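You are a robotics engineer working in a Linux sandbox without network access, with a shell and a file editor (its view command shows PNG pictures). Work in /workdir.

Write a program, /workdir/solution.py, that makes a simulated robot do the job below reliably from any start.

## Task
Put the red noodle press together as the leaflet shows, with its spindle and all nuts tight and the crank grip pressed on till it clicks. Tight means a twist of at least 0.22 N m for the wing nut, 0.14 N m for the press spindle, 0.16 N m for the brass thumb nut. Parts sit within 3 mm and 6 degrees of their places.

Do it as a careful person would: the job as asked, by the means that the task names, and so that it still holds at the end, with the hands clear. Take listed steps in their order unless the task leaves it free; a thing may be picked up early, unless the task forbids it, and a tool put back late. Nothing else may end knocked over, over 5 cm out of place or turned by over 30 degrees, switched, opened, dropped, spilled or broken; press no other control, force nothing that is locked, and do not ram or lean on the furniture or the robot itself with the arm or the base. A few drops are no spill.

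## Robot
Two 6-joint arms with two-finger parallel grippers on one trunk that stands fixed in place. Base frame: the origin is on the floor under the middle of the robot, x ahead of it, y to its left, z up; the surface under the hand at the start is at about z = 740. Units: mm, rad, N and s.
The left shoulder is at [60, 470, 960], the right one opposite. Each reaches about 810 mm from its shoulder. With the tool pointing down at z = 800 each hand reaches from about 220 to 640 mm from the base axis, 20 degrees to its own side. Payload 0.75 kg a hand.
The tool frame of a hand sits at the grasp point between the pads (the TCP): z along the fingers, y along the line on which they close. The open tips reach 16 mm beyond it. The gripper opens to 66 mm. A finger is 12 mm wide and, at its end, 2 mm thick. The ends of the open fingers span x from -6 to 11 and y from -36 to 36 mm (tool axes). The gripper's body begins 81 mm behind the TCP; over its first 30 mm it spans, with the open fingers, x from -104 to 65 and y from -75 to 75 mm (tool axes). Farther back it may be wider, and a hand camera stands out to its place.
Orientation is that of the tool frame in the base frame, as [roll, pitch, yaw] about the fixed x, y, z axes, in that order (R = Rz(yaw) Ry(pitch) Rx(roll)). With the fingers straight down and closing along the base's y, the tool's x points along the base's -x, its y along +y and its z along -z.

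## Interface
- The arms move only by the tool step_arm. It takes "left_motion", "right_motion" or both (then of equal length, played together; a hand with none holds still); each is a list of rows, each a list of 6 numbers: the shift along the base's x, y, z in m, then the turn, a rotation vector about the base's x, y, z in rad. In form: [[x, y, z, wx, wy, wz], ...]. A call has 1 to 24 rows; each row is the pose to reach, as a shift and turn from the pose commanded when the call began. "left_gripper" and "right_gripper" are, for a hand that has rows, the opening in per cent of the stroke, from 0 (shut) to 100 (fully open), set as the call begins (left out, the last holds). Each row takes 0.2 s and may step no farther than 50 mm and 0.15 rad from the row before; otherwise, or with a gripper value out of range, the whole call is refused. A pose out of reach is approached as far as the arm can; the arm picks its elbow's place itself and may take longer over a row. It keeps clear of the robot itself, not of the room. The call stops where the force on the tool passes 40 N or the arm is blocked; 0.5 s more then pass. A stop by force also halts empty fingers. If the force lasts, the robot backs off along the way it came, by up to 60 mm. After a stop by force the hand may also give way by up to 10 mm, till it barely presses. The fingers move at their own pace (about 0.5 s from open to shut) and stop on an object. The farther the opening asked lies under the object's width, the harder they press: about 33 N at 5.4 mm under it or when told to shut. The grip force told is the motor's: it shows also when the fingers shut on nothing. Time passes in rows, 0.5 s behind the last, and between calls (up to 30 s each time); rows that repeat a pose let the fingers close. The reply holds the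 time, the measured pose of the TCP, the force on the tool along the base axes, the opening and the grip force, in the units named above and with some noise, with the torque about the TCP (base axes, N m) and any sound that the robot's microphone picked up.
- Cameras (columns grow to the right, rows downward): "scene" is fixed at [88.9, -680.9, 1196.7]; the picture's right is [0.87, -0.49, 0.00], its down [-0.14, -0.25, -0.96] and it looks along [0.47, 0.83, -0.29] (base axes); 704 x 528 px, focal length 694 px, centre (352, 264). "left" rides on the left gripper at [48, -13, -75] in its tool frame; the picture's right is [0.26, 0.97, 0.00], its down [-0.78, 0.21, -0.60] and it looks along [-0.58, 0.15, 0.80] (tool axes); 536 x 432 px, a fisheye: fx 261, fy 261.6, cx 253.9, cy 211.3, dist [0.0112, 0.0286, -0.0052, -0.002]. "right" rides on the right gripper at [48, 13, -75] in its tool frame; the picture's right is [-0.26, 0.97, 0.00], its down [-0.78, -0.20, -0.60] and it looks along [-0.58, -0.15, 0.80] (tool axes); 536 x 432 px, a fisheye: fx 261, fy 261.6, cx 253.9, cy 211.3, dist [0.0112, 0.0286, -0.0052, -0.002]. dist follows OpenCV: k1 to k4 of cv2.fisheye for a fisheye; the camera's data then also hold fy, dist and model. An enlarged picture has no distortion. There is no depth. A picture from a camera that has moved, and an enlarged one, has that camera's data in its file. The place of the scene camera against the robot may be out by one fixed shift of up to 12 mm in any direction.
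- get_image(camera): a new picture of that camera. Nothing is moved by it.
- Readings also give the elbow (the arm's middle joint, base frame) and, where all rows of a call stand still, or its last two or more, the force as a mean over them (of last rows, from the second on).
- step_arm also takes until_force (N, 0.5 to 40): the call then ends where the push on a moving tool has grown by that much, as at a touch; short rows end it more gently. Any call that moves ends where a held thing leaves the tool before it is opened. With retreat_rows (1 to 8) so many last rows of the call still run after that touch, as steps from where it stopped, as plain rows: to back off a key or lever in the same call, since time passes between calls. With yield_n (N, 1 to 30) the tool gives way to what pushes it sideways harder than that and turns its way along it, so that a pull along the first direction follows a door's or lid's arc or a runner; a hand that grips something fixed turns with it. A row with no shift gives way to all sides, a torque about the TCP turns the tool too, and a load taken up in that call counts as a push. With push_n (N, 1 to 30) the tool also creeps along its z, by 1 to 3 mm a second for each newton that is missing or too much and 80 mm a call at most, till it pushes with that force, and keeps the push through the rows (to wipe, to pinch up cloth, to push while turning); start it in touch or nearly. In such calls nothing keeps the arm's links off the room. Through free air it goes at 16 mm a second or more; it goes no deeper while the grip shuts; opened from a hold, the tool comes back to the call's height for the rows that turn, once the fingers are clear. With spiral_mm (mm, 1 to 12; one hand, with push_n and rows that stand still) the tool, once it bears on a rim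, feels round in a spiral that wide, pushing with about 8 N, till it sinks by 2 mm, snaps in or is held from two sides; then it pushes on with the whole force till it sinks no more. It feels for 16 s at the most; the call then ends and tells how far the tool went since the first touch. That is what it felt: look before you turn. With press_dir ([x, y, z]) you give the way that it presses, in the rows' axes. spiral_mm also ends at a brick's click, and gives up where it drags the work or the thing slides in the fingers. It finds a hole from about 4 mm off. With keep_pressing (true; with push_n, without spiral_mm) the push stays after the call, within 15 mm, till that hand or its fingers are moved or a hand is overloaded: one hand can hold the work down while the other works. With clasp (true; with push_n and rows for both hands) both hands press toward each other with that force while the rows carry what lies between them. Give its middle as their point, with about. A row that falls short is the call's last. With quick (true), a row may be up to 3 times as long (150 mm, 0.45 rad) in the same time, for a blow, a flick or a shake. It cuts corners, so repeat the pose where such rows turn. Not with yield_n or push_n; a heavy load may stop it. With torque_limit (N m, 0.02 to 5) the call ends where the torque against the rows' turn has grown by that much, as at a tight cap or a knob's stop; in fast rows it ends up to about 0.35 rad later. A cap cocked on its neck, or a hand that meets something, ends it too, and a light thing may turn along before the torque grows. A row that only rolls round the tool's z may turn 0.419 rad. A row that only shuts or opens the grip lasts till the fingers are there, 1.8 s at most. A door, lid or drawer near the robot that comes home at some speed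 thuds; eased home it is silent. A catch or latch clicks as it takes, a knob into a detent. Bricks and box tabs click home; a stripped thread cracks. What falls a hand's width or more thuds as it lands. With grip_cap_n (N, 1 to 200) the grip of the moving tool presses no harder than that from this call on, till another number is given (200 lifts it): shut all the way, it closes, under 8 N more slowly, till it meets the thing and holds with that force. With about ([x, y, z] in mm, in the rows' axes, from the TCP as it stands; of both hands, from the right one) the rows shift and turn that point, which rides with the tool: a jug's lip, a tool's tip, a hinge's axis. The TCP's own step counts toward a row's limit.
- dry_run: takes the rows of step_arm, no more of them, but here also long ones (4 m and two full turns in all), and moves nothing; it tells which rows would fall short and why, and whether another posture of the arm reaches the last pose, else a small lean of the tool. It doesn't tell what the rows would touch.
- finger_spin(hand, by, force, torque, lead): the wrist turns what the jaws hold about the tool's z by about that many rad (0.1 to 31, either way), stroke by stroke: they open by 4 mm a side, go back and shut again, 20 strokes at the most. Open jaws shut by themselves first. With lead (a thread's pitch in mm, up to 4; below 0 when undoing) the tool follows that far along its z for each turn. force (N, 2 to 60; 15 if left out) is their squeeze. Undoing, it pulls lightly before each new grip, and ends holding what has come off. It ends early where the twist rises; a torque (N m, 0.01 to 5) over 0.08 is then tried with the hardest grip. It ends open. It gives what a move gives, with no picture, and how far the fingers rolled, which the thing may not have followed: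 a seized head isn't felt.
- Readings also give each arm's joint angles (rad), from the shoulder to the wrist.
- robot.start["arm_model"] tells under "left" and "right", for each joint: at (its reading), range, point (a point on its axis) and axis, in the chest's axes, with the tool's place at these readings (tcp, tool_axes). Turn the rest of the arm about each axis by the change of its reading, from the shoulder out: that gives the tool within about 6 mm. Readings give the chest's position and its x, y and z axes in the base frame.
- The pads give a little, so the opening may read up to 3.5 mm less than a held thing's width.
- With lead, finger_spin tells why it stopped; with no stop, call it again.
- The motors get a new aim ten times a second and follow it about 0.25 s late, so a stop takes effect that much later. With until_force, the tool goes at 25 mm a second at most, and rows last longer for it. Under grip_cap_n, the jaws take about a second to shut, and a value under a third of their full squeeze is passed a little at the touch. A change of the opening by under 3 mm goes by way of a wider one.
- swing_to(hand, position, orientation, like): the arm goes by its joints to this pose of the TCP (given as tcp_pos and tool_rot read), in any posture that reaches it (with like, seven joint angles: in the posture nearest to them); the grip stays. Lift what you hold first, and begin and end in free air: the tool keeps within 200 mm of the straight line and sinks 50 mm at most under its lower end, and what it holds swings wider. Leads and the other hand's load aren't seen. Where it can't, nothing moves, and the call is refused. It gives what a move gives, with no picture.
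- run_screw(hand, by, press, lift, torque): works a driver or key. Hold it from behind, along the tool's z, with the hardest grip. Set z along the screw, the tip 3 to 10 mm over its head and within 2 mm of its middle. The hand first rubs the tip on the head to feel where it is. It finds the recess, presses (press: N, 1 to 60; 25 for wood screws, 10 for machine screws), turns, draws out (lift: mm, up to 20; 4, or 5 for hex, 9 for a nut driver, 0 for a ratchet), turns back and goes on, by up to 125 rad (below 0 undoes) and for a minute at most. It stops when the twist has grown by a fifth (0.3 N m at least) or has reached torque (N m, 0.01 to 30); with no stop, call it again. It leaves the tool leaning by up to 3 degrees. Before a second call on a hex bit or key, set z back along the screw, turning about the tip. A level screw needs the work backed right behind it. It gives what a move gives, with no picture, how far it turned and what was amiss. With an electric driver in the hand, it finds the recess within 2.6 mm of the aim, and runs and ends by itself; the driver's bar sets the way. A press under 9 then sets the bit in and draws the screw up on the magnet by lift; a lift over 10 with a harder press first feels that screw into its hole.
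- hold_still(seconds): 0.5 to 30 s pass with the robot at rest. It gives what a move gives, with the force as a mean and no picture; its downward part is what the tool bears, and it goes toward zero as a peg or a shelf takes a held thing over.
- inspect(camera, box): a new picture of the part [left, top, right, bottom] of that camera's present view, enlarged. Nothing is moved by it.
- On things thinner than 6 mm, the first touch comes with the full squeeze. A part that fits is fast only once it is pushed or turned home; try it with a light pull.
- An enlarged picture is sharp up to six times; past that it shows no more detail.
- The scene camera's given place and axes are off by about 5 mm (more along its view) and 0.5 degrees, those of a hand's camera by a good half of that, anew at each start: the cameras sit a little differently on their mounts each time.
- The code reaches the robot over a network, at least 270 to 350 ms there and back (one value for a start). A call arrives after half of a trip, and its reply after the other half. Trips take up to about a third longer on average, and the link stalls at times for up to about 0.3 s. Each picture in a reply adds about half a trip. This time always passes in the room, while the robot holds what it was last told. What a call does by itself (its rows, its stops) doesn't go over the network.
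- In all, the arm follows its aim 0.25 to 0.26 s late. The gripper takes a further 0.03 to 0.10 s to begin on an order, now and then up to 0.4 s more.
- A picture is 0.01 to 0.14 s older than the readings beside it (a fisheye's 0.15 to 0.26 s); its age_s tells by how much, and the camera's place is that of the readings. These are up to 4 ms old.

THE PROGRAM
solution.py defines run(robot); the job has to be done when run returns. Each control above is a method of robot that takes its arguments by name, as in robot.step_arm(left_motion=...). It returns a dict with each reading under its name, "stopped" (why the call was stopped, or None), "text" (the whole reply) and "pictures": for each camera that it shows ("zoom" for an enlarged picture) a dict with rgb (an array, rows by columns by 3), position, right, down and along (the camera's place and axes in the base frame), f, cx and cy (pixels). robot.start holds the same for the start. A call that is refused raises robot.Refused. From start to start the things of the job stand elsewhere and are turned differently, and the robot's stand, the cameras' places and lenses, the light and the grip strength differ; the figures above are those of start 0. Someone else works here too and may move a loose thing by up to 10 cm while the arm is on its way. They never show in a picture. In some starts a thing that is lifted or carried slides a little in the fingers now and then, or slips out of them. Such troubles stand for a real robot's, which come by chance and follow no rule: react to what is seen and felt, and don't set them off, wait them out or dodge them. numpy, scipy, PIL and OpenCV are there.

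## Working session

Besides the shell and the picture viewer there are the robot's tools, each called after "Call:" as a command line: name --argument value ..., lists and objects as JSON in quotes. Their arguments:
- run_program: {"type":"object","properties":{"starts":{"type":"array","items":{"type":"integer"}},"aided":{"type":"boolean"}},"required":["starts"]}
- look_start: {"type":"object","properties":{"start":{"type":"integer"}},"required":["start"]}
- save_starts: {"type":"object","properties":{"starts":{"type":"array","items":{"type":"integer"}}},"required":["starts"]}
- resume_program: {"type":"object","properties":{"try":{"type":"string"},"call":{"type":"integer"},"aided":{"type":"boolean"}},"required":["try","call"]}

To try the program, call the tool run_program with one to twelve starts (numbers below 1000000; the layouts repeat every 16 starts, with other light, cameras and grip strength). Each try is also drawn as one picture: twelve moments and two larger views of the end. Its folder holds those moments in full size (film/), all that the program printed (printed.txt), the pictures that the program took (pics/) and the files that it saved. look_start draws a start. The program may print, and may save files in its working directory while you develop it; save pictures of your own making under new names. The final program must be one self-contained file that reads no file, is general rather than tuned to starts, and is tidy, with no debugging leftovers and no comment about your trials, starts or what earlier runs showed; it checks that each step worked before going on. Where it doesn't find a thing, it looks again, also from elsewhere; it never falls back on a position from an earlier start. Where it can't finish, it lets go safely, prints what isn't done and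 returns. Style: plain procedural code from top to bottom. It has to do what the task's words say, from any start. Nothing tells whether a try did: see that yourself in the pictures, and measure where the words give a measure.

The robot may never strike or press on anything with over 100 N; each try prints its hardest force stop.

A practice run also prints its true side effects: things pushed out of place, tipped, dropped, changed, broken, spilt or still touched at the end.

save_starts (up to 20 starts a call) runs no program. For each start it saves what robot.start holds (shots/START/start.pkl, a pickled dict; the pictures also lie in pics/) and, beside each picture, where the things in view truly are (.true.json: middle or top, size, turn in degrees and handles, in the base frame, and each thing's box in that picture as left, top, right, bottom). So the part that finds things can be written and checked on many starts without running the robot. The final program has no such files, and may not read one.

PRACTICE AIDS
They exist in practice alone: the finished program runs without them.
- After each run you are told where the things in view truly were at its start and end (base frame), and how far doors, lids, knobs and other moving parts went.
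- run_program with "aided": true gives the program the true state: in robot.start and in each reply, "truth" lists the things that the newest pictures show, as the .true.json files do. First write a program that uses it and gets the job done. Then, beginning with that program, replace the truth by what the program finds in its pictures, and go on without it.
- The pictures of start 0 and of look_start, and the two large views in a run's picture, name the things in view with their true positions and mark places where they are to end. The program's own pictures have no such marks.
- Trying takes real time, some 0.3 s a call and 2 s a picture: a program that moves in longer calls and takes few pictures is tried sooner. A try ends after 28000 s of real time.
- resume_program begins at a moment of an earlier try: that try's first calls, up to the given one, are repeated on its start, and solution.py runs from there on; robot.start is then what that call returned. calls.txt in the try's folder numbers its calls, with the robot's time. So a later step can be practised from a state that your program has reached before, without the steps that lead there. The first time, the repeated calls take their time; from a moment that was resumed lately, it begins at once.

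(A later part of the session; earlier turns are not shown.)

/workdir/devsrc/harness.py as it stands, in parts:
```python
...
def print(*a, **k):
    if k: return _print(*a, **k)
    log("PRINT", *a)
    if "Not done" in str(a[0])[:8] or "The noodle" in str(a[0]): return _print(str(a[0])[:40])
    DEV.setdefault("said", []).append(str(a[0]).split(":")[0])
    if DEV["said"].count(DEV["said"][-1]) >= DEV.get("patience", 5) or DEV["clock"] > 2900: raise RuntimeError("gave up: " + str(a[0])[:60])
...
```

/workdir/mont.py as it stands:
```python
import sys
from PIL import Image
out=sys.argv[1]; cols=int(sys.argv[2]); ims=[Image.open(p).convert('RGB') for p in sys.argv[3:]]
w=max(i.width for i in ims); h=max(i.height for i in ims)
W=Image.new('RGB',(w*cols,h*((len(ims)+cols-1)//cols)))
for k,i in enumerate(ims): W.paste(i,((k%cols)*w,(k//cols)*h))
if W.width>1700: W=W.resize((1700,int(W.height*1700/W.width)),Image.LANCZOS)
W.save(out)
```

View /tmp/a.png

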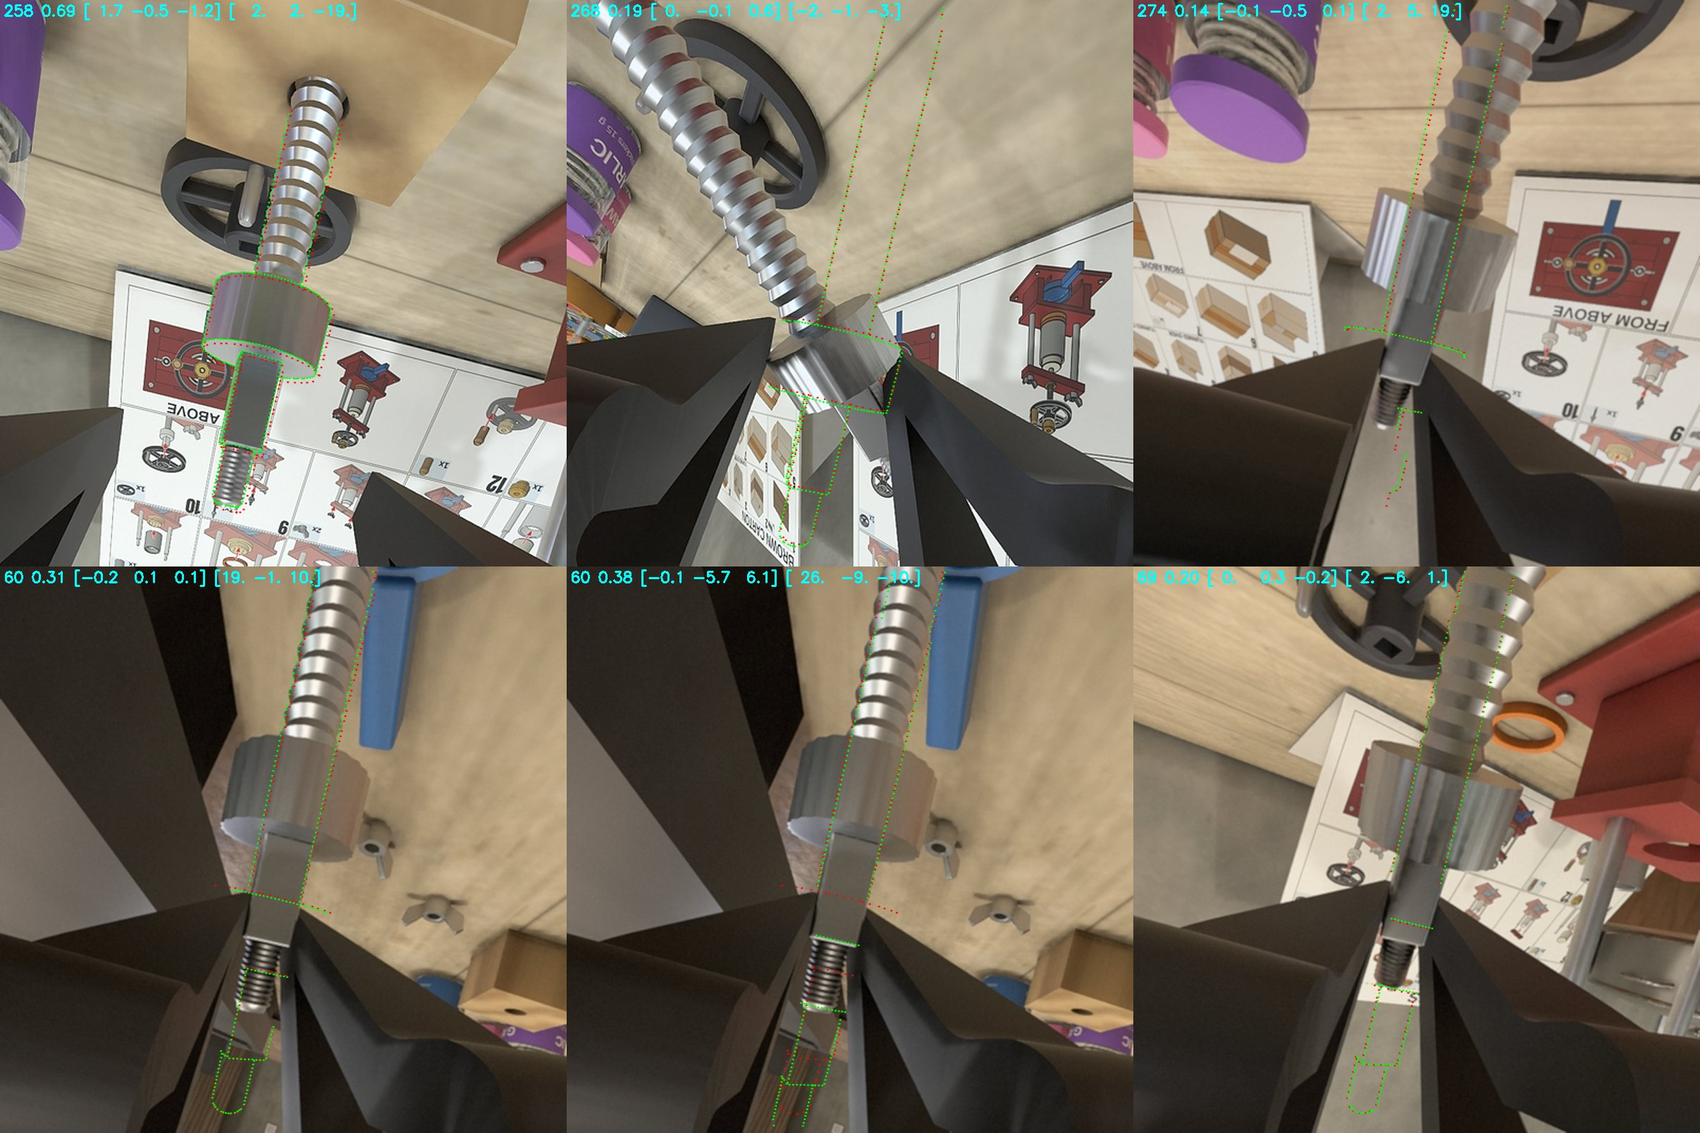

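```bash
cd /workdir; cat > rd.py <<'E'
"print readings: rd.py run lo hi hand"
import pickle,sys,numpy as np
run,lo,hi,h=sys.argv[1],int(sys.argv[2]),int(sys.argv[3]),sys.argv[4]
for c,n,k,r in pickle.load(open('/workdir/runs/%s/trace.pkl'%run,'rb'))['readings']:
    if lo<=c<=hi:
        m=k.get(h+'_motion')
        print(c,r['clock'],len(m) if m else '-',k.get(h+'_gripper',''),r[h+'_tcp_pos'],np.round(np.degrees(r[h+'_tool_rot'])).astype(int).tolist(),'F',r[h+'_force'],'w',r[h+'_gripper_width'],r[h+'_grip_force'],r.get('heard',''),(r['stopped'] or '')[:60])
E
python3 rd.py 027_start88 259 268 left; echo; python3 rd.py 027_start82 266 274 left; echo; python3 rd.py 027_start92 52 69 left; grep -h "TAKE spindle" runs/02[3457]*/log.txt | cut -c1-80 | head -40
```

```text
259 601.3 5  [439.5, -4.3, 849.1] [178, 62, 179] F [-3.6, 6.3, 3.3] w 44.4 0.1  
260 602.8 3  [446.3, -3.5, 842.3] [177, 62, 179] F [-4.3, 8.0, 2.4] w 44.4 0.0  
261 603.9 1  [450.5, -3.5, 837.0] [177, 62, 178] F [-4.3, 7.8, 3.0] w 44.4 0.1  
262 605.8 1 0.0 [450.9, -3.9, 837.2] [176, 62, 178] F [-4.6, 7.8, 2.3] w 27.1 33.0  
263 608.3 8  [449.8, -2.4, 885.2] [175, 61, 177] F [0.2, -0.7, -5.4] w 27.1 33.2  
264 614.8 24  [487.9, 183.3, 1040.4] [-175, 12, 146] F [-7.9, 4.8, -5.1] w 27.1 33.1  
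265 618.4 14  [616.0, 277.2, 909.7] [-178, 25, 121] F [0.8, 0.7, 0.8] w 28.6 33.3  
267 626.6 14  [634.3, 133.7, 876.9] [-154, 48, 131] F [-13.7, 4.6, -0.7] w 28.4 33.2  

266 574.0 3  [460.2, -96.6, 848.2] [-179, 63, 155] F [-5.3, 9.1, 3.4] w 44.5 0.0  
267 575.0 1  [463.8, -99.4, 842.9] [-179, 62, 155] F [-5.9, 10.3, 2.9] w 44.5 0.0  
268 576.3 1 0.0 [464.8, -100.2, 842.9] [-179, 62, 155] F [-2.7, 3.2, 2.1] w 27.2 27.5  
269 578.7 8  [461.6, -96.4, 885.8] [180, 61, 154] F [0.8, -2.7, -5.5] w 27.2 26.9  
270 585.1 24  [476.6, 117.1, 1034.8] [-171, 15, 152] F [-8.2, 6.8, -5.5] w 27.2 27.2  
271 587.8 15  [555.1, 96.6, 1005.4] [-169, 34, 123] F [2.2, -4.6, -1.9] w 26.9 26.7  stopped in row 10 (left hand): the arm was blocked; the comm
272 599.8 24  [472.3, -86.6, 931.6] [-178, 61, 157] F [0.9, -0.1, 0.7] w 9.5 27.1  
273 601.2 3  [468.3, -87.6, 902.7] [179, 62, 154] F [1.3, -1.7, 0.3] w 9.5 26.5  

  28    0.0 TAKE spindle cost 6.2 right z[0.7, -0.6, -0.5] at [455.3, -116.3, 74
  93  207.6 TAKE spindle cost 7.8 right z[0.7, -0.6, -0.5] at [447.4, -120.0, 74
 588 1220.4 TAKE spindle cost 1.2 left z[0.7, -0.4, -0.6] at [448.3, -120.2, 744
 702 1535.3 TAKE spindle cost 1.3 right z[-0.5, 0.6, -0.6] at [444.6, -229.0, 74
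 295  623.9 TAKE spindle cost 11.6 left z[0.8, -0.5, -0.5] at [450.5, -122.7, 74
 350  757.1 TAKE spindle cost 11.6 left z[0.8, -0.5, -0.5] at [450.9, -122.9, 74
 390  889.4 TAKE spindle cost 8.0 right z[0.7, -0.6, -0.5] at [451.7, -124.3, 74
 718 1573.4 TAKE spindle cost 1.3 left z[0.7, -0.4, -0.6] at [450.5, -122.5, 744
 127  272.2 TAKE spindle cost 15.6 right z[-0.6, 0.7, -0.5] at [449.1, -217.2, 7
 453  954.6 TAKE spindle cost 5.2 right z[-0.6, 0.7, -0.5] at [450.5, -218.1, 74
 842 1848.0 TAKE spindle cost 1.4 right z[-0.5, 0.6, -0.6] at [450.7, -218.0, 74
 495  991.5 TAKE spindle cost 7.1 left z[0.8, -0.4, -0.5] at [452.9, -116.2, 744
 530 1076.2 TAKE spindle cost 1.2 left z[0.6, -0.5, -0.7] at [454.0, -118.3, 744
 146  305.9 TAKE spindle cost 4.0 left z[0.8, -0.4, -0.5] at [445.2, -117.5, 744
 554 1175.8 TAKE spindle cost 8.6 right z[0.7, -0.6, -0.5] at [448.6, -117.6, 74
 624 1353.5 TAKE spindle cost 1.2 left z[0.6, -0.5, -0.7] at [448.4, -116.4, 744
 125  295.1 TAKE spindle cost 5.0 left z[0.8, -0.4, -0.5] at [457.2, -111.9, 744
 583 1251.2 TAKE spindle cost 1.2 left z[0.6, -0.5, -0.7] at [458.0, -113.1, 744
 313  678.7 TAKE spindle cost 6.8 right z[-0.3, 0.8, -0.5] at [448.4, -19.3, 744
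 551 1324.9 TAKE spindle cost 7.1 right z[-0.3, 0.8, -0.5] at [450.3, -17.3, 744
 607 1527.9 TAKE spindle cost 1.0 left z[0.5, -0.2, -0.8] at [450.6, -16.7, 744.
 561 1159.5 TAKE spindle cost 1.3 right z[-0.5, 0.6, -0.7] at [450.2, -225.5, 74
 261  553.3 TAKE spindle cost 11.5 left z[0.8, -0.5, -0.5] at [450.5, -122.4, 74
 134  289.1 TAKE spindle cost 15.9 right z[-0.6, 0.7, -0.5] at [449.0, -217.7, 7
 482 1032.9 TAKE spindle cost 5.3 right z[-0.6, 0.7, -0.5] at [450.5, -217.7, 74
 875 1842.4 TAKE spindle cost 2.5 right z[-0.3, 0.8, -0.5] at [507.8, -165.5, 74
 585 1238.4 TAKE spindle cost 11.0 left z[0.8, -0.4, -0.5] at [450.9, -120.9, 74
 650 1391.2 TAKE spindle cost 1.3 left z[0.7, -0.4, -0.6] at [452.9, -120.9, 744
 255  586.0 TAKE spindle cost 8.9 left z[0.9, -0.0, -0.5] at [454.3, -15.2, 744.
  87  209.2 TAKE spindle cost 4.7 left z[0.9, 0.0, -0.5] at [455.9, -17.2, 744.0
 396  967.3 TAKE spindle cost 1.0 left z[0.5, -0.2, -0.8] at [456.1, -17.7, 744.
  47  125.5 TAKE spindle cost 4.0 left z[0.8, 0.3, -0.5] at [403.1, 35.1, 744.0]
 534 1091.9 TAKE spindle cost 1.3 left z[0.7, -0.4, -0.6] at [452.0, -119.9, 744
 505 1087.5 TAKE spindle cost 1.8 right z[0.5, -0.6, -0.6] at [449.5, -163.1, 74
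 159  357.1 TAKE spindle cost 7.5 left z[0.9, 0.0, -0.5] at [450.4, -16.1, 744.0
 235  556.7 TAKE spindle cost 7.5 left z[0.9, -0.0, -0.5] at [450.9, -16.9, 744.
```

```bash
cd /workdir; sed -n '50,64p' runs/027_start92/calls.txt | cut -c1-250; tail -5 runs/027_start92/calls.txt | cut -c1-200; cat runs/027_start92/printed.txt | tail -5; tail -3 runs/027_start92/log.txt; ls runs/027_start92/pics | sed -n '60,80p'
```

```text
50 140.4 s inspect
51 142.7 s step_arm
52 144.2 s step_arm
53 145.2 s step_arm
54 146.5 s step_arm
55 148.9 s step_arm
56 154.7 s step_arm
57 159.8 s step_arm
58 160.2 s inspect
59 165.4 s step_arm
60 165.8 s inspect
61 168.3 s step_arm
62 169.3 s step_arm
63 173.2 s step_arm
64 176.5 s step_arm
375 1076.3 s step_arm
376 1076.6 s inspect
377 1078.9 s step_arm
378 1079.2 s inspect
379 1103.8 s step_arm
 351 1008.4     examine spindle 0.46 [229.7, 511.9, 745.0] [60.8, 67.6, 68.4] LYING
 351 1008.4     examine spindle 0.42 [209.4, 511.8, 745.0] [60.9, 67.6, 68.5] LYING
 378 1078.9     examine spindle 0.46 [379.7, 435.4, 745.4] [74.9, -52.9, -70.6] LYING
085_zoom.png
090_zoom.json
090_zoom.png
095_zoom.json
095_zoom.png
097_zoom.json
097_zoom.png
099_zoom.json
099_zoom.png
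102_zoom.json
102_zoom.png
104_zoom.json
104_zoom.png
106_zoom.json
106_zoom.png
110_zoom.json
110_zoom.png
112_zoom.json
112_zoom.png
114_zoom.json
114_zoom.png
```

View /workdir/runs/027_start92/film.png

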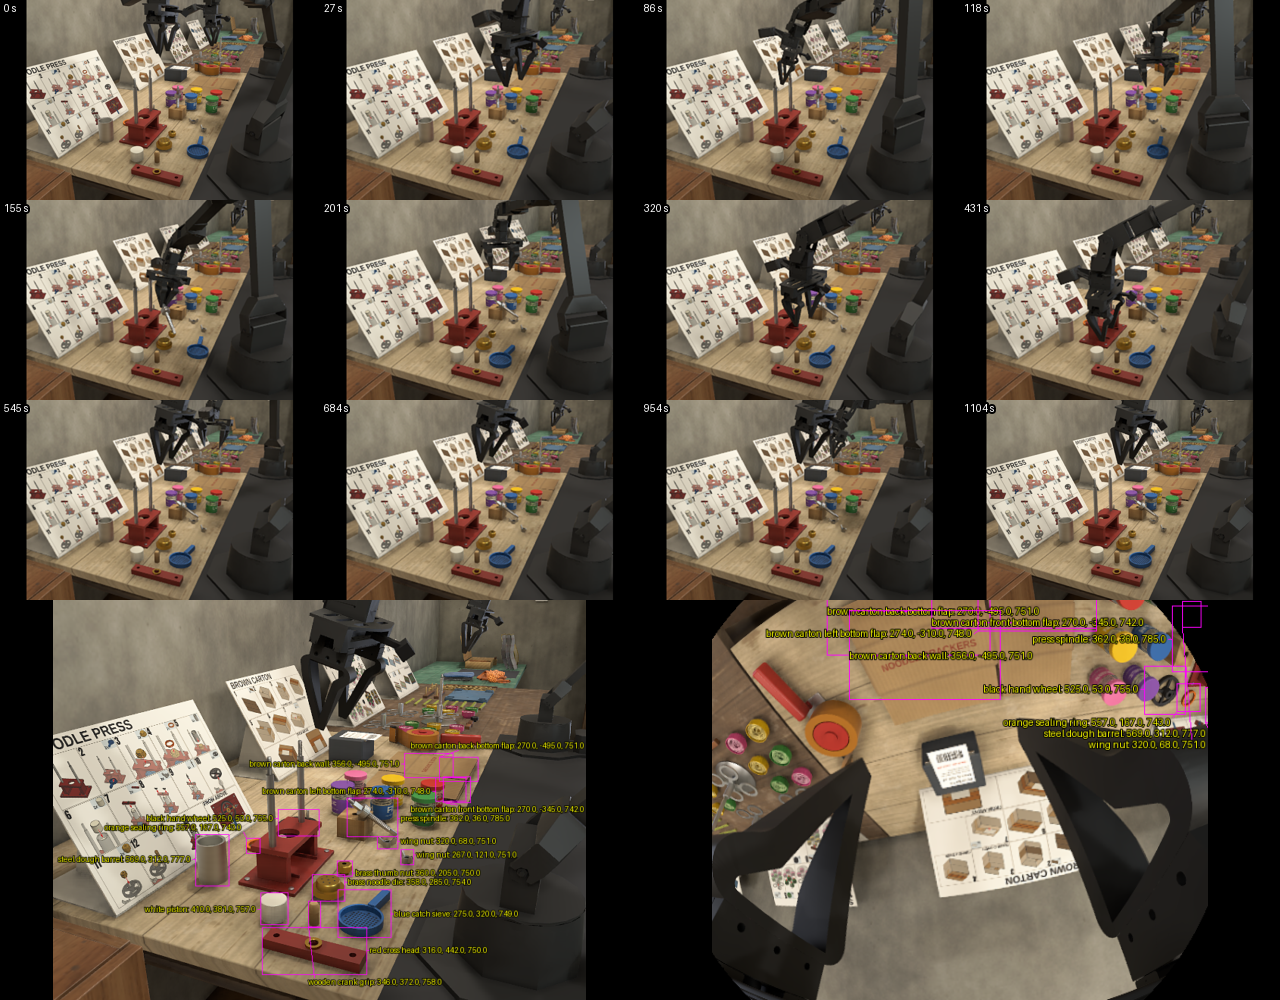

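```bash
cd /workdir; show(){ awk -v a=$2 -v b=$3 '$1>=a && $1<=b' runs/027_start$1/log.txt | cut -c1-170; python3 rd.py 027_start$1 $4 $3 $5 | cut -c1-150; echo; }; show 89 60 68 64 left; show 91 50 60 56 left; show 93 126 135 131 left;  show 95 118 131 126 left; show 84 221 231 227 left; show 84 266 276 273 left
```

```text
  62  146.5     fit in sight_load 0.63 [-0.1, -0.2, 0.0] [-0.1, -0.0, 0.0] sd [0.1, 0.1, 0.1]
  62  146.5     fit in sight_press 0.66 [0.5, 0.2, 0.8] [0.1, -0.2, -0.1] sd [0.2, 0.2, 0.3]
  65  150.9   settle miss 0.44/0.6 F[-1.5, 1.0, 0.7]
  66  152.9   lower 9.0>-4.0 behind 4.5 side [0.7, -0.2] F[-2.2, -0.9, 5.4]
  67  154.2   set_grip 50.6 -> 53.3
  68  155.8 STOPPED stopped in row 4 (left hand): the held thing left the tool; the commanded pose is now the measured one
  68  155.8 PRINT die: the left hand was stopped: stopped in row 4 (left hand): the held thing left the tool; the commanded pose is now the measured one
64 149.9 1  [511.1, 183.0, 848.7] [180, 42, -178] F [-0.3, 0.2, 1.7] w 40.9 23.5  
65 150.9 1  [512.0, 184.0, 848.6] [179, 42, -178] F [-1.5, 1.0, 0.7] w 40.9 22.9  
66 152.9 5  [512.9, 183.7, 840.6] [180, 42, -177] F [-2.2, -0.9, 5.4] w 40.9 22.9  
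67 154.2 1 76.66666666666667 [513.1, 183.4, 838.1] [180, 42, -178] F [0.0, -0.4, 5.0] w 53.3 8.7  
68 155.8 8  [503.5, 181.0, 851.4] [180, 43, -178] F [-5.8, 4.2, 0.9] w 53.5 0.0  stopped in row 4 (left hand): the held thing left the tool; 

  50  128.0     fit in sight_press 0.74 [-0.2, 0.9, -0.4] [0.0, 0.1, -0.0] sd [0.2, 0.3, 0.4]
  50  128.0     fit in sight_seated 0.60 [-0.2, 0.6, 0.3] [0.3, 0.7, 0.1] sd [0.4, 0.2, 0.4]
  50  128.0     fit in sight_seated 0.58 [1.1, -1.0, -1.2] [1.4, 1.3, 0.2] sd [0.4, 0.2, 0.4]
  50  128.0   sight_seated sieve True [1.2, -1.2, -1.0] lean 1.2 yaw 0.4 
  50  128.0 == saved sieve at call 50
  50  128.0 TAKE die cost 2.3 left z[-0.6, -0.2, -0.7] at [288.1, 147.3, 740.0] [0.0, 0.0, 0.0] to [515.1, 78.9, 806.0] [0.0, 0.0, 160.5] True
  53  138.0     fit in sight_part 0.69 [-2.0, 1.7, 0.0] [0.0, 0.0, 0.0] sd [0.1, 0.1, 0.1]
  56  143.2   settle miss 0.82/0.9 F[1.3, 0.6, 2.4]
  57  145.0   set_grip 0 -> 40.5
  60  153.7 STOPPED stopped in row 2 (left hand): the held thing left the tool; the commanded pose is now the measured one
  60  153.7 PRINT die: the left hand was stopped: stopped in row 2 (left hand): the held thing left the tool; the commanded pose is now the measured one
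56 143.2 1  [287.5, 150.1, 777.2] [176, 42, 13] F [1.3, 0.6, 2.4] w 55.8 0.2  
57 145.0 1 0.0 [287.1, 150.3, 776.8] [176, 42, 13] F [-2.2, 2.3, 3.4] w 40.5 31.1  
58 146.7 4  [285.7, 152.3, 803.5] [177, 42, 13] F [3.4, -3.5, -5.7] w 40.5 30.7  
59 152.6 24  [401.7, 138.7, 842.9] [176, -5, 102] F [1.5, -0.1, -3.8] w 41.5 0.0  
60 153.7 24  [401.7, 136.4, 846.2] [175, -4, 102] F [-3.3, 2.2, 1.0] w 0.0 24.0  stopped in row 2 (left hand): the held thing left the tool; 

 129  271.0     fit in sight_load 0.63 [-0.5, 0.2, -0.8] [-0.1, 0.0, -0.0] sd [0.3, 0.1, 0.3]
 129  271.0     fit in sight_press 0.54 [0.1, 0.7, -0.4] [-0.1, 0.2, -0.1] sd [0.1, 0.0, 0.1]
 129  271.0     fit in aim_load 0.48 [-0.1, 0.0, 0.1] [0.0, 0.0, 0.0] sd [0.1, 0.0, 0.1]
 131  274.5   settle miss 0.39/0.6 F[0.5, -0.7, 2.3]
 132  276.3   lower 23.0>11.0 behind 1.0 side [-0.1, 0.7] F[1.1, -1.7, 1.7]
 133  278.3   lower 11.0>-4.0 behind 3.9 side [0.6, -0.3] F[-0.3, 0.5, 5.4]
 134  280.0   set_grip 51 -> 51.8
 135  281.5 STOPPED stopped in row 4 (left hand): the held thing left the tool; the commanded pose is now the measured one
 135  281.5 PRINT piston: the left hand was stopped: stopped in row 4 (left hand): the held thing left the tool; the commanded pose is now the measured one
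131 274.5 1  [509.8, 81.5, 942.8] [176, 47, 176] F [0.5, -0.7, 2.3] w 40.3 26.0  
132 276.3 5  [509.5, 82.6, 931.7] [177, 47, 176] F [1.1, -1.7, 1.7] w 40.3 26.4  
133 278.3 6  [510.1, 81.8, 919.7] [177, 47, 176] F [-0.3, 0.5, 5.4] w 40.3 26.3  
134 280.0 1 77.27272727272727 [509.7, 82.1, 917.8] [177, 47, 176] F [-1.2, 1.4, 3.4] w 51.8 4.5  
135 281.5 8  [499.9, 82.4, 927.6] [176, 46, 175] F [-6.0, 5.1, 0.6] w 51.1 0.1  stopped in row 4 (left hand): the held thing left the tool; 

 118  256.6     fit in sight_press 0.44 [0.1, 1.3, 0.1] [0.0, 0.0, 0.0] sd [0.2, 0.1, 0.2]
 118  256.6     fit in sight_seated 0.61 [-1.3, 0.2, -1.9] [0.0, -0.1, -0.0] sd [0.3, 0.1, 0.2]
 118  256.6     fit in sight_seated 0.62 [-0.4, 0.9, 0.1] [0.1, -0.3, -0.0] sd [0.3, 0.1, 0.2]
 118  256.6   sight_seated ring True [-0.4, 0.9, 0.1] lean 0.3 yaw -109.9 
 118  256.6 == saved ring at call 118
 118  256.6 TAKE barrel cost 2.0 left z[0.1, -0.7, -0.7] at [622.0, 176.7, 740.0] [0.0, 0.0, 0.0] to [512.0, 176.4, 828.8] [0.0, 0.0, 80.1] True
 121  267.6     fit in sight_part 0.62 [-0.4, 0.6, -0.1] [-0.0, -0.1, 0.0] sd [0.1, 0.1, 0.1]
 128  277.0   settle miss 1.07/0.9 F[5.9, -1.3, -3.5]
 129  278.7   set_grip 0 -> 51.6
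 131  283.7 STOPPED stopped in row 10 (left hand): the held thing left the tool; the commanded pose is now the measured one
 131  283.7 PRINT barrel: the left hand was stopped: stopped in row 10 (left hand): the held thing left the tool; the commanded pose is now the measured one
126 275.0 1  [619.3, 183.0, 799.2] [-177, 42, 104] F [9.1, -2.6, -3.5] w 65.9 0.2  
127 276.0 1  [619.6, 182.7, 799.3] [-177, 42, 104] F [9.9, -2.6, -3.3] w 65.9 0.0  
128 277.0 1  [621.0, 180.7, 802.7] [-177, 42, 104] F [5.9, -1.3, -3.5] w 65.9 0.0  
129 278.7 1 0.0 [620.5, 180.3, 802.9] [-178, 42, 103] F [3.9, -0.8, 0.0] w 51.6 33.0  
130 280.3 4  [617.1, 182.4, 823.1] [-177, 41, 104] F [6.1, -1.6, -7.2] w 51.6 33.3  
131 283.7 24  [612.9, 179.0, 953.1] [-175, 39, 108] F [-11.7, 3.4, -1.9] w 0.0 16.3  stopped in row 10 (left hand): the held thing left the tool;

 221  432.4   set_grip 0 -> 13.8
 225  440.7     fit in sight_load 0.59 [-0.2, -0.3, 0.3] [0.4, -1.1, 1.1] sd [0.4, 0.1, 0.2]
 225  440.7     fit in sight_press 0.70 [1.3, 0.8, 0.2] [0.2, 0.5, 0.1] sd [0.1, 0.1, 0.1]
 229  446.1   settle miss 0.48/0.6 F[1.6, -0.7, -2.7]
 230  447.9   lower 9.0>-4.0 behind 3.1 side [-0.0, 0.4] F[2.8, -3.9, 8.5]
 231  450.0 STOPPED stopped in row 7 (left hand): the held thing left the tool; the commanded pose is now the measured one
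 231  450.0 PRINT wing nut 1: the left hand was stopped: stopped in row 7 (left hand): the held thing left the tool; the commanded pose is now the measured one
227 443.8 1  [559.3, 79.4, 1002.9] [177, 43, 176] F [7.9, -9.3, 2.1] w 13.8 24.0  
228 444.8 1  [559.7, 78.0, 1002.3] [178, 43, 176] F [9.9, -9.6, 2.0] w 13.8 23.9  
229 446.1 1  [559.5, 77.5, 1006.4] [178, 43, 177] F [1.6, -0.7, -2.7] w 13.8 24.2  
230 447.9 5  [559.3, 77.7, 996.3] [178, 44, 176] F [2.8, -3.9, 8.5] w 13.8 24.3  
231 450.0 11  [558.9, 76.6, 994.9] [176, 43, 141] F [-2.0, 1.5, -0.1] w 0.0 18.0  stopped in row 7 (left hand): the held thing left the tool; 

 266  522.6   settle miss 1.70/1.6 F[2.4, -3.1, -1.4]
 267  526.4   turn 95 F[-7.6, 0.7, 0.6] Mz0.10 w13.9 dz-0.8 
 269  530.5     fit in sight_on_thread 0.49 [0.0, -0.0, 0.3] [0.0, 0.0, -0.8] sd [0.2, 0.1, 0.1]
 269  530.5     fit in sight_on_thread 0.41 [-0.5, -0.1, 0.5] [-0.0, -0.0, -12.4] sd [0.3, 0.1, 0.1]
 269  530.5     fit in sight_on_thread 0.32 [-0.3, -0.1, 0.4] [0.0, -0.0, -6.7] sd [0.3, 0.1, 0.1]
 269  530.5     fit in sight_on_thread 0.32 [-0.4, -0.1, 0.4] [0.0, -0.0, 1.0] sd [0.3, 0.1, 0.1]
 269  530.5     fit in sight_on_thread 0.34 [-0.3, -0.2, 0.4] [0.1, -0.0, 0.8] sd [0.3, 0.1, 0.1]
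 269  530.5     fit in sight_on_thread 0.41 [-0.1, -0.0, 0.3] [-0.0, -0.0, 13.7] sd [0.2, 0.1, 0.1]
 269  530.5   sight_on_thread [0.7, 1.6, 6.8] yaw -64
 271  536.1   settle miss 0.67/1.6 F[-7.9, 4.3, -0.6]
 272  538.7   turn 40 F[-7.5, 2.1, 1.6] Mz0.17 w14.0 dz2.1 
 274  542.7     fit in sight_on_thread 0.59 [0.0, 0.4, 0.1] [-0.0, -0.0, -7.0] sd [0.3, 0.1, 0.1]
 274  542.7   sight_on_thread [0.7, 2.0, 6.8] yaw 74
 275  544.5   settle miss 1.57/1.6 F[-4.9, 4.6, -0.5]
 276  546.0 STOPPED stopped in row 3 (left hand): the held thing left the tool; the commanded pose is now the measured one
 276  546.0 PRINT wing nut 1: the left hand was stopped: stopped in row 3 (left hand): the held thing left the tool; the commanded pose is now the measured one
273 542.7 15 75.75757575757575 [556.4, 76.2, 986.2] [178, 50, -174] F [-7.7, 9.1, -1.2] w 50.0 0.0  
275 544.5 1  [558.8, 76.2, 988.5] [180, 50, -172] F [-4.9, 4.6, -0.5] w 50.0 0.0  
276 546.0 14 0.0 [558.9, 76.8, 981.2] [179, 49, -173] F [-2.4, 4.8, -1.1] w 14.0 24.1  stopped in row 3 (left hand): the held thing left the tool; 
```

```bash
cd /workdir; awk '$1>=60' runs/027_start91/log.txt | cut -c1-170 | head -34;  echo; awk '$1>=131' runs/027_start95/log.txt | cut -c1-170 | head -40; python3 mont.py /tmp/a.png 3 $(ls runs/027_start91/fits/0084* runs/027_start91/fits/0112* runs/027_start91/fits/0149*) $(ls runs/027_start91/film/* | sed -n '5p;7p;12p')
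```

```text
  60  153.7 STOPPED stopped in row 2 (left hand): the held thing left the tool; the commanded pose is now the measured one
  60  153.7 PRINT die: the left hand was stopped: stopped in row 2 (left hand): the held thing left the tool; the commanded pose is now the measured one
  81  189.7     examine die 0.59 [421.9, 61.1, 740.0] [0.0, 0.0, -0.0] 
  81  189.7   find_again die [421.9, 61.1, 740.0] [0.0, 0.0, -0.0]
  81  189.7 TAKE die cost 4.1 left z[0.4, 0.4, -0.8] at [421.9, 61.1, 740.0] [0.0, 0.0, -0.0] to [515.1, 78.9, 806.0] [0.0, 0.0, -49.5] True
  84  203.6     fit in sight_part 0.36 [-1.8, 2.1, -0.5] [0.0, -0.0, 0.0] sd [0.2, 0.2, 0.2]
  84  203.6 PRINT die: the die was no longer where it had been
 103  237.8     examine die 0.57 [422.0, 60.8, 740.0] [0.0, 0.0, -0.0] 
 109  250.4     examine die 0.42 [421.1, 62.5, 740.0] [0.0, 0.0, -0.0] 
 109  250.4     examine die 0.45 [420.8, 63.6, 740.0] [0.0, 0.0, -0.0] 
 109  250.4   find_again die [420.8, 63.6, 740.0] [0.0, 0.0, -0.0]
 109  250.4 TAKE die cost 3.4 right z[0.2, 0.9, -0.5] at [420.8, 63.6, 740.0] [0.0, 0.0, -0.0] to [515.1, 78.9, 806.0] [0.0, 0.0, -69.5] True
 112  259.4     fit in sight_part 0.37 [-0.9, 0.3, -0.0] [0.1, -0.1, 0.0] sd [0.1, 0.3, 0.1]
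 112  259.4 PRINT die: the die was no longer where it had been
 133  299.3     examine die 0.50 [418.4, 65.6, 740.0] [0.0, 0.0, -0.0] 
 141  315.8     examine die 0.58 [424.6, 59.5, 740.0] [0.0, 0.0, -0.0] 
 147  326.4     examine die 0.47 [421.2, 60.0, 740.0] [0.0, 0.0, -0.0] 
 147  326.4     examine die 0.46 [421.5, 59.7, 740.0] [0.0, 0.0, -0.0] 
 147  326.4   find_again die [421.2, 60.0, 740.0] [0.0, 0.0, -0.0]
 147  326.4 TAKE die cost 3.3 left z[-0.0, -0.7, -0.7] at [421.2, 60.0, 740.0] [0.0, 0.0, -0.0] to [515.1, 78.9, 806.0] [0.0, 0.0, 90.5] True
 149  331.2     fit in sight_part 0.33 [-2.1, 1.3, -0.2] [-0.0, 0.0, 0.0] sd [0.1, 0.3, 0.2]
 149  331.2 PRINT die: the die was no longer where it had been
 168  366.5     examine die 0.55 [421.8, 60.3, 740.0] [0.0, 0.0, -0.0] 
 177  388.1     examine die 0.59 [424.5, 60.2, 740.0] [0.0, 0.0, -0.0] 
 186  407.3     examine die 0.47 [423.4, 63.6, 740.0] [0.0, 0.0, 0.0] 
 195  425.4     examine die 0.51 [419.3, 63.5, 740.0] [0.0, 0.0, 0.0] 
 204  443.6     examine die 0.55 [419.2, 66.3, 740.0] [0.0, 0.0, -0.0] 
 213  462.5     examine die 0.45 [427.3, 54.9, 740.0] [0.0, 0.0, -0.0] 
 222  480.3   find_again die None
 222  480.3 PRINT die: the die isn't found
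 222  480.3 Traceback (most recent call last):
  File "solution.py", line 2109, in assemble
    add_part(job, name)
    ~~~~~~~~^^^^^^^^^^^

 131  283.7 STOPPED stopped in row 10 (left hand): the held thing left the tool; the commanded pose is now the measured one
 131  283.7 PRINT barrel: the left hand was stopped: stopped in row 10 (left hand): the held thing left the tool; the commanded pose is now the measured one
 152  319.6     examine barrel 0.62 [624.9, 159.0, 766.0] [72.0, 64.8, 64.8] LYING
 152  319.6     examine barrel 0.52 [487.3, 374.9, 766.0] [0.7, 127.0, 127.0] LYING
 152  319.6     examine barrel 0.49 [298.5, 375.1, 766.0] [0.1, 127.2, 127.2] LYING
 159  357.1     examine barrel 0.60 [625.1, 158.9, 766.0] [72.0, 64.9, 64.9] LYING
 159  357.1     examine barrel 0.60 [625.1, 158.9, 766.0] [72.0, 64.9, 64.9] LYING
 159  357.1   find_again barrel [625.1, 158.9, 766.0] [72.0, 64.9, 64.9]
 159  357.1 TAKE spindle cost 7.5 left z[0.9, 0.0, -0.5] at [450.4, -16.1, 744.0] [0.0, 0.0, 90.1] to [450.4, -16.1, 744.0] [0.0, 0.0, 90.1] False
 162  370.6     fit in sight_part 0.70 [2.1, -1.1, -0.4] [0.1, -0.0, -2.7] sd [0.5, 0.1, 0.1]
 165  376.2   settle miss 0.25/0.9 F[-4.1, 7.9, 2.2]
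 166  377.4   set_grip 0 -> 27.0
 174  400.8 PRINT barrel: the barrel isn't seen where it was raked
 177  417.5     fit in sight_load 0.43 [0.6, 0.2, -0.7] [-0.1, -0.1, 1.1] sd [0.6, 0.1, 0.2]
 177  417.5     fit in sight_load 0.63 [0.6, 0.2, -2.7] [0.1, -1.5, 1.6] sd [0.5, 0.1, 0.1]
 180  422.0   settle miss 0.59/0.6 F[-0.9, 4.6, -2.1]
 181  423.8   lower 48.0>36.0 behind 3.4 side [-0.7, -1.3] F[1.3, -1.3, 1.1]
 182  425.6   lower 36.0>22.0 behind 4.9 side [0.1, -0.9] F[0.8, -0.7, 2.1]
 183  427.4   lower 22.0>8.0 behind 4.3 side [0.5, 0.4] F[1.2, 1.0, 1.8]
 184  429.2   lower 8.0>-4.0 behind 3.6 side [0.5, -0.8] F[-1.5, 7.2, 1.4]
 185  430.4   set_grip 37 -> 37.0
 186  432.6 PRINT barrel: the barrel isn't found
 229  535.5     examine barrel 0.55 [624.9, 158.0, 766.0] [72.0, 64.9, 64.9] LYING
 235  556.7     examine barrel 0.60 [625.1, 159.0, 766.0] [72.0, 64.9, 64.9] LYING
 235  556.7     examine barrel 0.60 [625.1, 159.0, 766.0] [72.0, 64.9, 64.9] LYING
 235  556.7   find_again barrel [625.1, 159.0, 766.0] [72.0, 64.9, 64.9]
 235  556.7 TAKE spindle cost 7.5 left z[0.9, -0.0, -0.5] at [450.9, -16.9, 744.0] [0.0, 0.0, 89.8] to [450.9, -16.9, 744.0] [0.0, 0.0, 89.8] False
 238  569.0     fit in sight_part 0.72 [1.1, -0.4, -0.2] [0.2, -0.1, 1.9] sd [0.5, 0.1, 0.1]
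 246  579.0   settle miss 2.08/0.9 F[3.3, -10.0, -3.6]
 247  580.2   set_grip 0 -> 27.3
 253  594.8   follow barrel shift [0.0, 0.0, 0.0] now [625.0, 158.6, 766.0] [72.0, 64.9, 64.9] cost inf
 255  603.0     fit in sight_load 0.61 [0.2, -0.2, -0.6] [-0.6, 1.0, 1.5] sd [0.2, 0.4, 0.1]
 259  609.9   settle miss 1.44/1.2 F[-13.0, 2.9, 0.7]
 266  628.1 PRINT barrel: the barrel isn't seen where it was raked
 269  644.5     fit in sight_load 0.66 [-0.3, 0.2, 0.1] [0.3, -1.9, 0.1] sd [0.4, 0.1, 0.1]
 276  653.3   settle miss 1.93/0.6 F[0.6, -1.5, -6.1]
 277  655.1   lower 48.0>36.0 behind 1.8 side [-1.0, -2.1] F[0.5, -0.6, 0.1]
 278  657.0   lower 36.0>22.0 behind 1.9 side [-0.7, -1.2] F[-0.8, 0.3, 1.6]
 279  658.8   lower 22.0>8.0 behind 2.9 side [-0.9, 0.5] F[-1.6, 3.7, 1.8]
 280  660.6   lower 8.0>-4.0 behind 3.5 side [-0.9, -1.8] F[-4.3, 9.7, 3.1]
```

View /tmp/a.png

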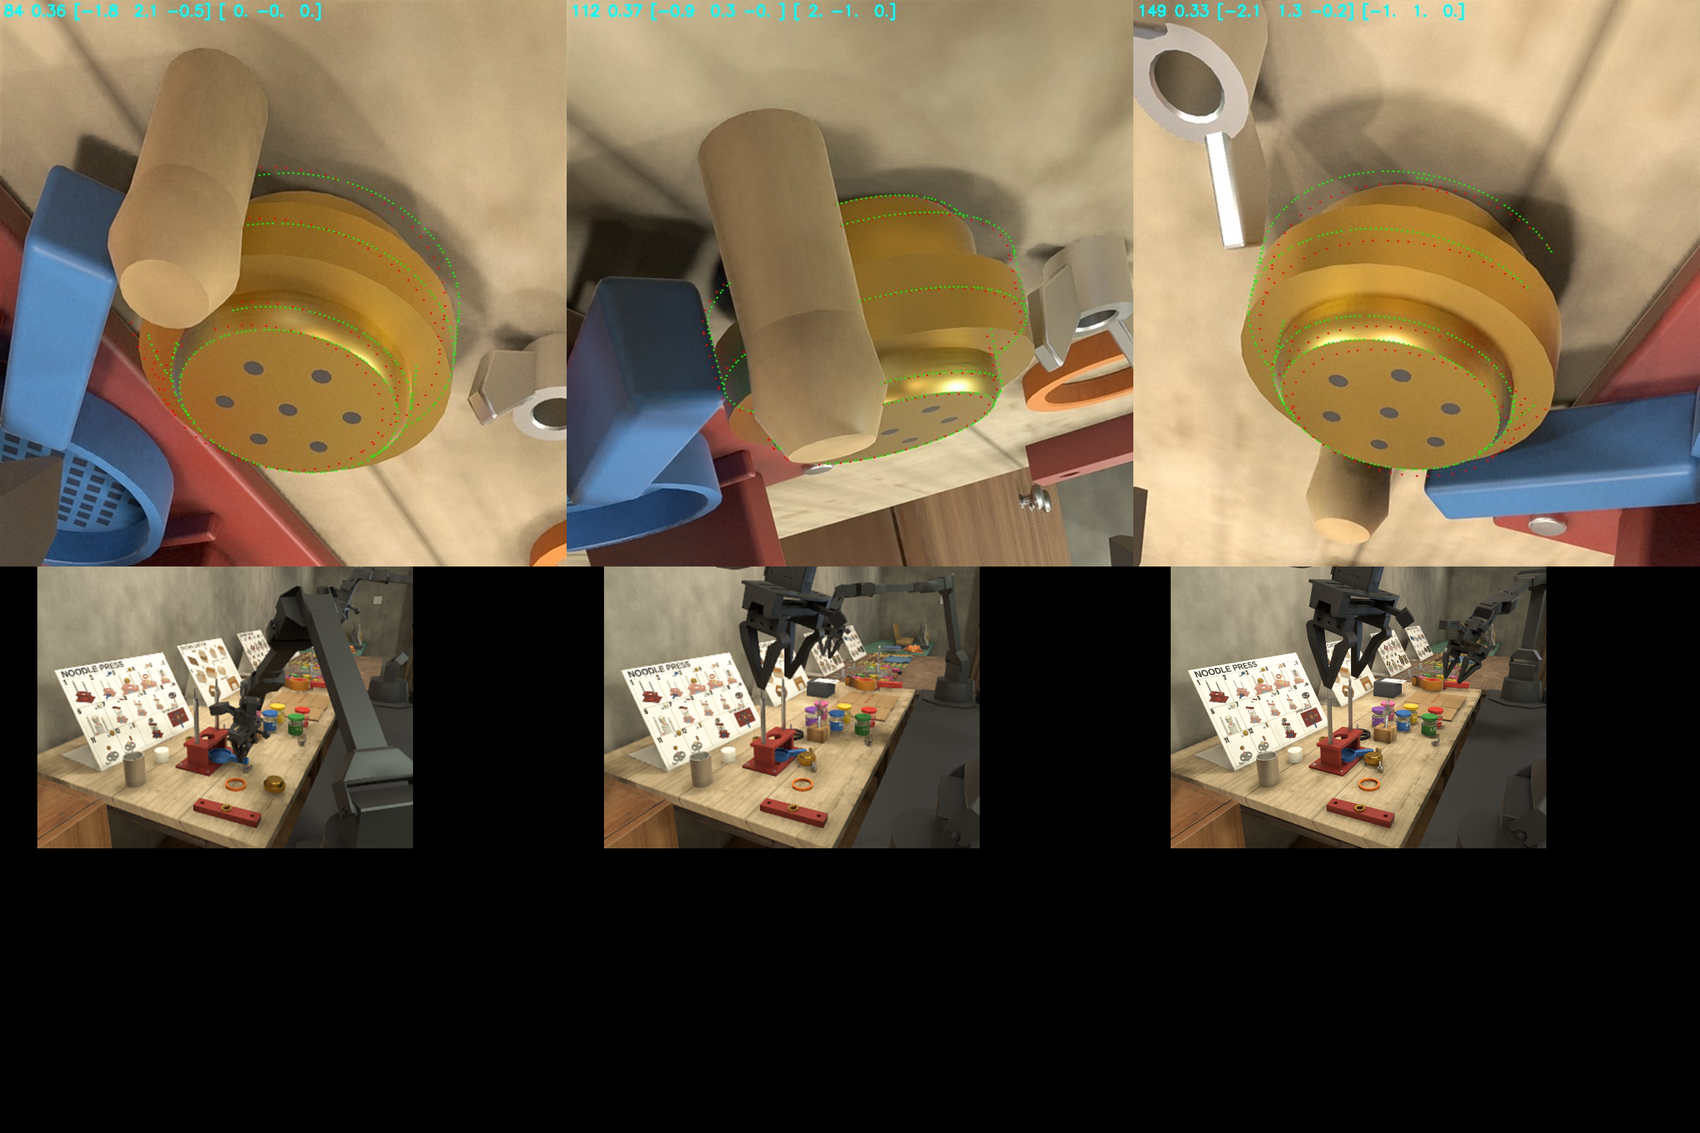

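```bash
cd /workdir; awk '$1>=520 && $1<=700' runs/027_start83/log.txt | grep -v "fit in\|settle" | cut -c1-130 | head -75
```

```text
 520 1129.2   lower 22.0>8.0 behind 0.8 side [1.0, -0.8] F[-5.5, -1.8, 1.4]
 521 1131.2   lower 8.0>-4.0 behind 2.7 side [0.9, -0.7] F[-6.3, -2.7, 3.8]
 522 1133.3   set_grip 37 -> 37.0
 523 1135.6 TAKE wing nut 2 cost 2.6 right z[0.5, 0.5, -0.7] at [656.5, -115.2, 740.0] [0.0, 0.0, 56.3] to [510.3, -81.6, 956.2] [
 532 1151.1   set_grip 0 -> 14.5
 539 1164.1   lower 9.0>-4.0 behind 2.7 side [-0.2, 0.1] F[-0.1, -1.9, 4.7]
 540 1167.8   turn 100 F[-2.8, -7.1, -1.8] Mz0.12 w14.0 dz3.0 
 540 1167.8   stroke_ranges {'left': [55.0, 325.0, 30.0], 'right': [48.0, 100.0, 120.0]}
 541 1169.1   set_grip 50 -> 49.9
 546 1181.9   sight_on_thread [0.1, -0.6, 6.8] yaw 2
 548 1189.2   turn 120 F[-4.7, -9.5, 0.0] Mz0.09 w36.3 dz1.9 
 550 1194.1   sight_on_thread [0.2, -1.3, 6.6] yaw 60
 554 1203.2   turn 95 F[-3.4, -7.4, -0.5] Mz0.13 w13.8 dz-0.4 
 556 1208.1   sight_on_thread [0.1, -1.0, 6.2] yaw 137
 559 1215.9   turn 120 F[-2.9, -6.9, -3.6] Mz0.12 w13.8 dz-1.8 
 561 1220.8   sight_on_thread [0.0, -0.7, 5.4] yaw -176
 565 1229.7   turn 120 F[-3.8, -8.0, -1.2] Mz0.10 w36.3 dz0.9 
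 567 1234.4   sight_on_thread [0.3, -1.1, 4.9] yaw -121
 570 1242.7   turn 95 F[-2.5, -5.8, 0.0] Mz0.14 w13.8 dz-1.0 
 572 1247.6   sight_on_thread [-0.0, -1.1, 5.1] yaw -40
 574 1254.2   turn 120 F[-3.0, -6.0, -0.5] Mz0.11 w13.8 dz2.2 
 576 1259.2   sight_on_thread [0.1, -0.9, 4.6] yaw -5
 577 1265.0   turn 120 F[-3.9, -7.6, -1.4] Mz0.14 w36.1 dz0.8 
 579 1270.1   sight_on_thread [0.2, -1.0, 4.1] yaw 58
 583 1279.2   turn 95 F[-3.7, -6.9, -0.4] Mz0.13 w13.8 dz-0.0 
 585 1284.2   sight_on_thread [-0.1, -0.7, 3.7] yaw 139
 588 1292.3   turn 120 F[-4.4, -8.9, -3.3] Mz0.12 w13.8 dz-1.5 
 590 1297.2   sight_on_thread [-0.1, -0.9, 3.3] yaw 178
 596 1309.7   turn 120 F[-4.4, -9.0, -2.1] Mz0.13 w35.6 dz-2.5 
 598 1314.7   sight_on_thread [-0.1, -1.2, 3.1] yaw -121
 603 1324.8   turn 95 F[-4.1, -7.9, 0.1] Mz0.17 w13.8 dz0.7 
 605 1329.7   sight_on_thread [0.3, -1.0, 2.7] yaw -41
 607 1336.8   turn 120 F[-5.8, -9.2, -1.0] Mz0.11 w13.8 dz1.6 
 609 1341.8   sight_on_thread [0.1, -0.3, 1.8] yaw 2
 610 1344.0   set_grip 50 -> 49.9
 616 1360.4   sight_on_thread [0.2, 0.8, 3.1] yaw 180
 617 1363.5   set_grip 50 -> 49.9
 622 1378.3   sight_on_thread [0.2, -0.6, 2.0] yaw -177
 623 1380.5   set_grip 50 -> 49.9
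 629 1397.0   sight_on_thread [0.3, 0.6, 3.1] yaw -0
 630 1400.2   set_grip 50 -> 49.9
 636 1416.2   sight_on_thread [0.2, -0.7, 1.7] yaw 3
 637 1418.4   set_grip 50 -> 49.9
 643 1434.8   sight_on_thread [0.6, 0.5, 3.1] yaw 180
 644 1438.0   set_grip 50 -> 49.9
 649 1453.1   sight_on_thread [0.2, -0.6, 2.0] yaw -177
 650 1455.3   set_grip 50 -> 49.9
 656 1471.5   sight_on_thread [0.5, 0.6, 3.0] yaw -0
 657 1474.5   set_grip 50 -> 49.9
 662 1489.4   sight_on_thread [-0.1, -0.2, 1.9] yaw 1
 663 1491.4   set_grip 50 -> 49.9
 669 1507.5   sight_on_thread [0.4, 0.7, 2.8] yaw 180
 670 1509.5   set_grip 50 -> 49.9
 675 1524.5   sight_on_thread [0.1, -0.5, 1.8] yaw -177
 676 1526.7   set_grip 50 -> 49.9
 682 1543.0   sight_on_thread [0.4, 0.4, 3.1] yaw -0
 683 1545.0   set_grip 50 -> 49.9
 688 1560.0   sight_on_thread [0.1, -0.8, 2.0] yaw 5
 689 1562.2   set_grip 50 -> 49.9
 695 1578.4   sight_on_thread [0.5, 0.4, 3.1] yaw -0
 696 1581.4   set_grip 50 -> 49.9
```

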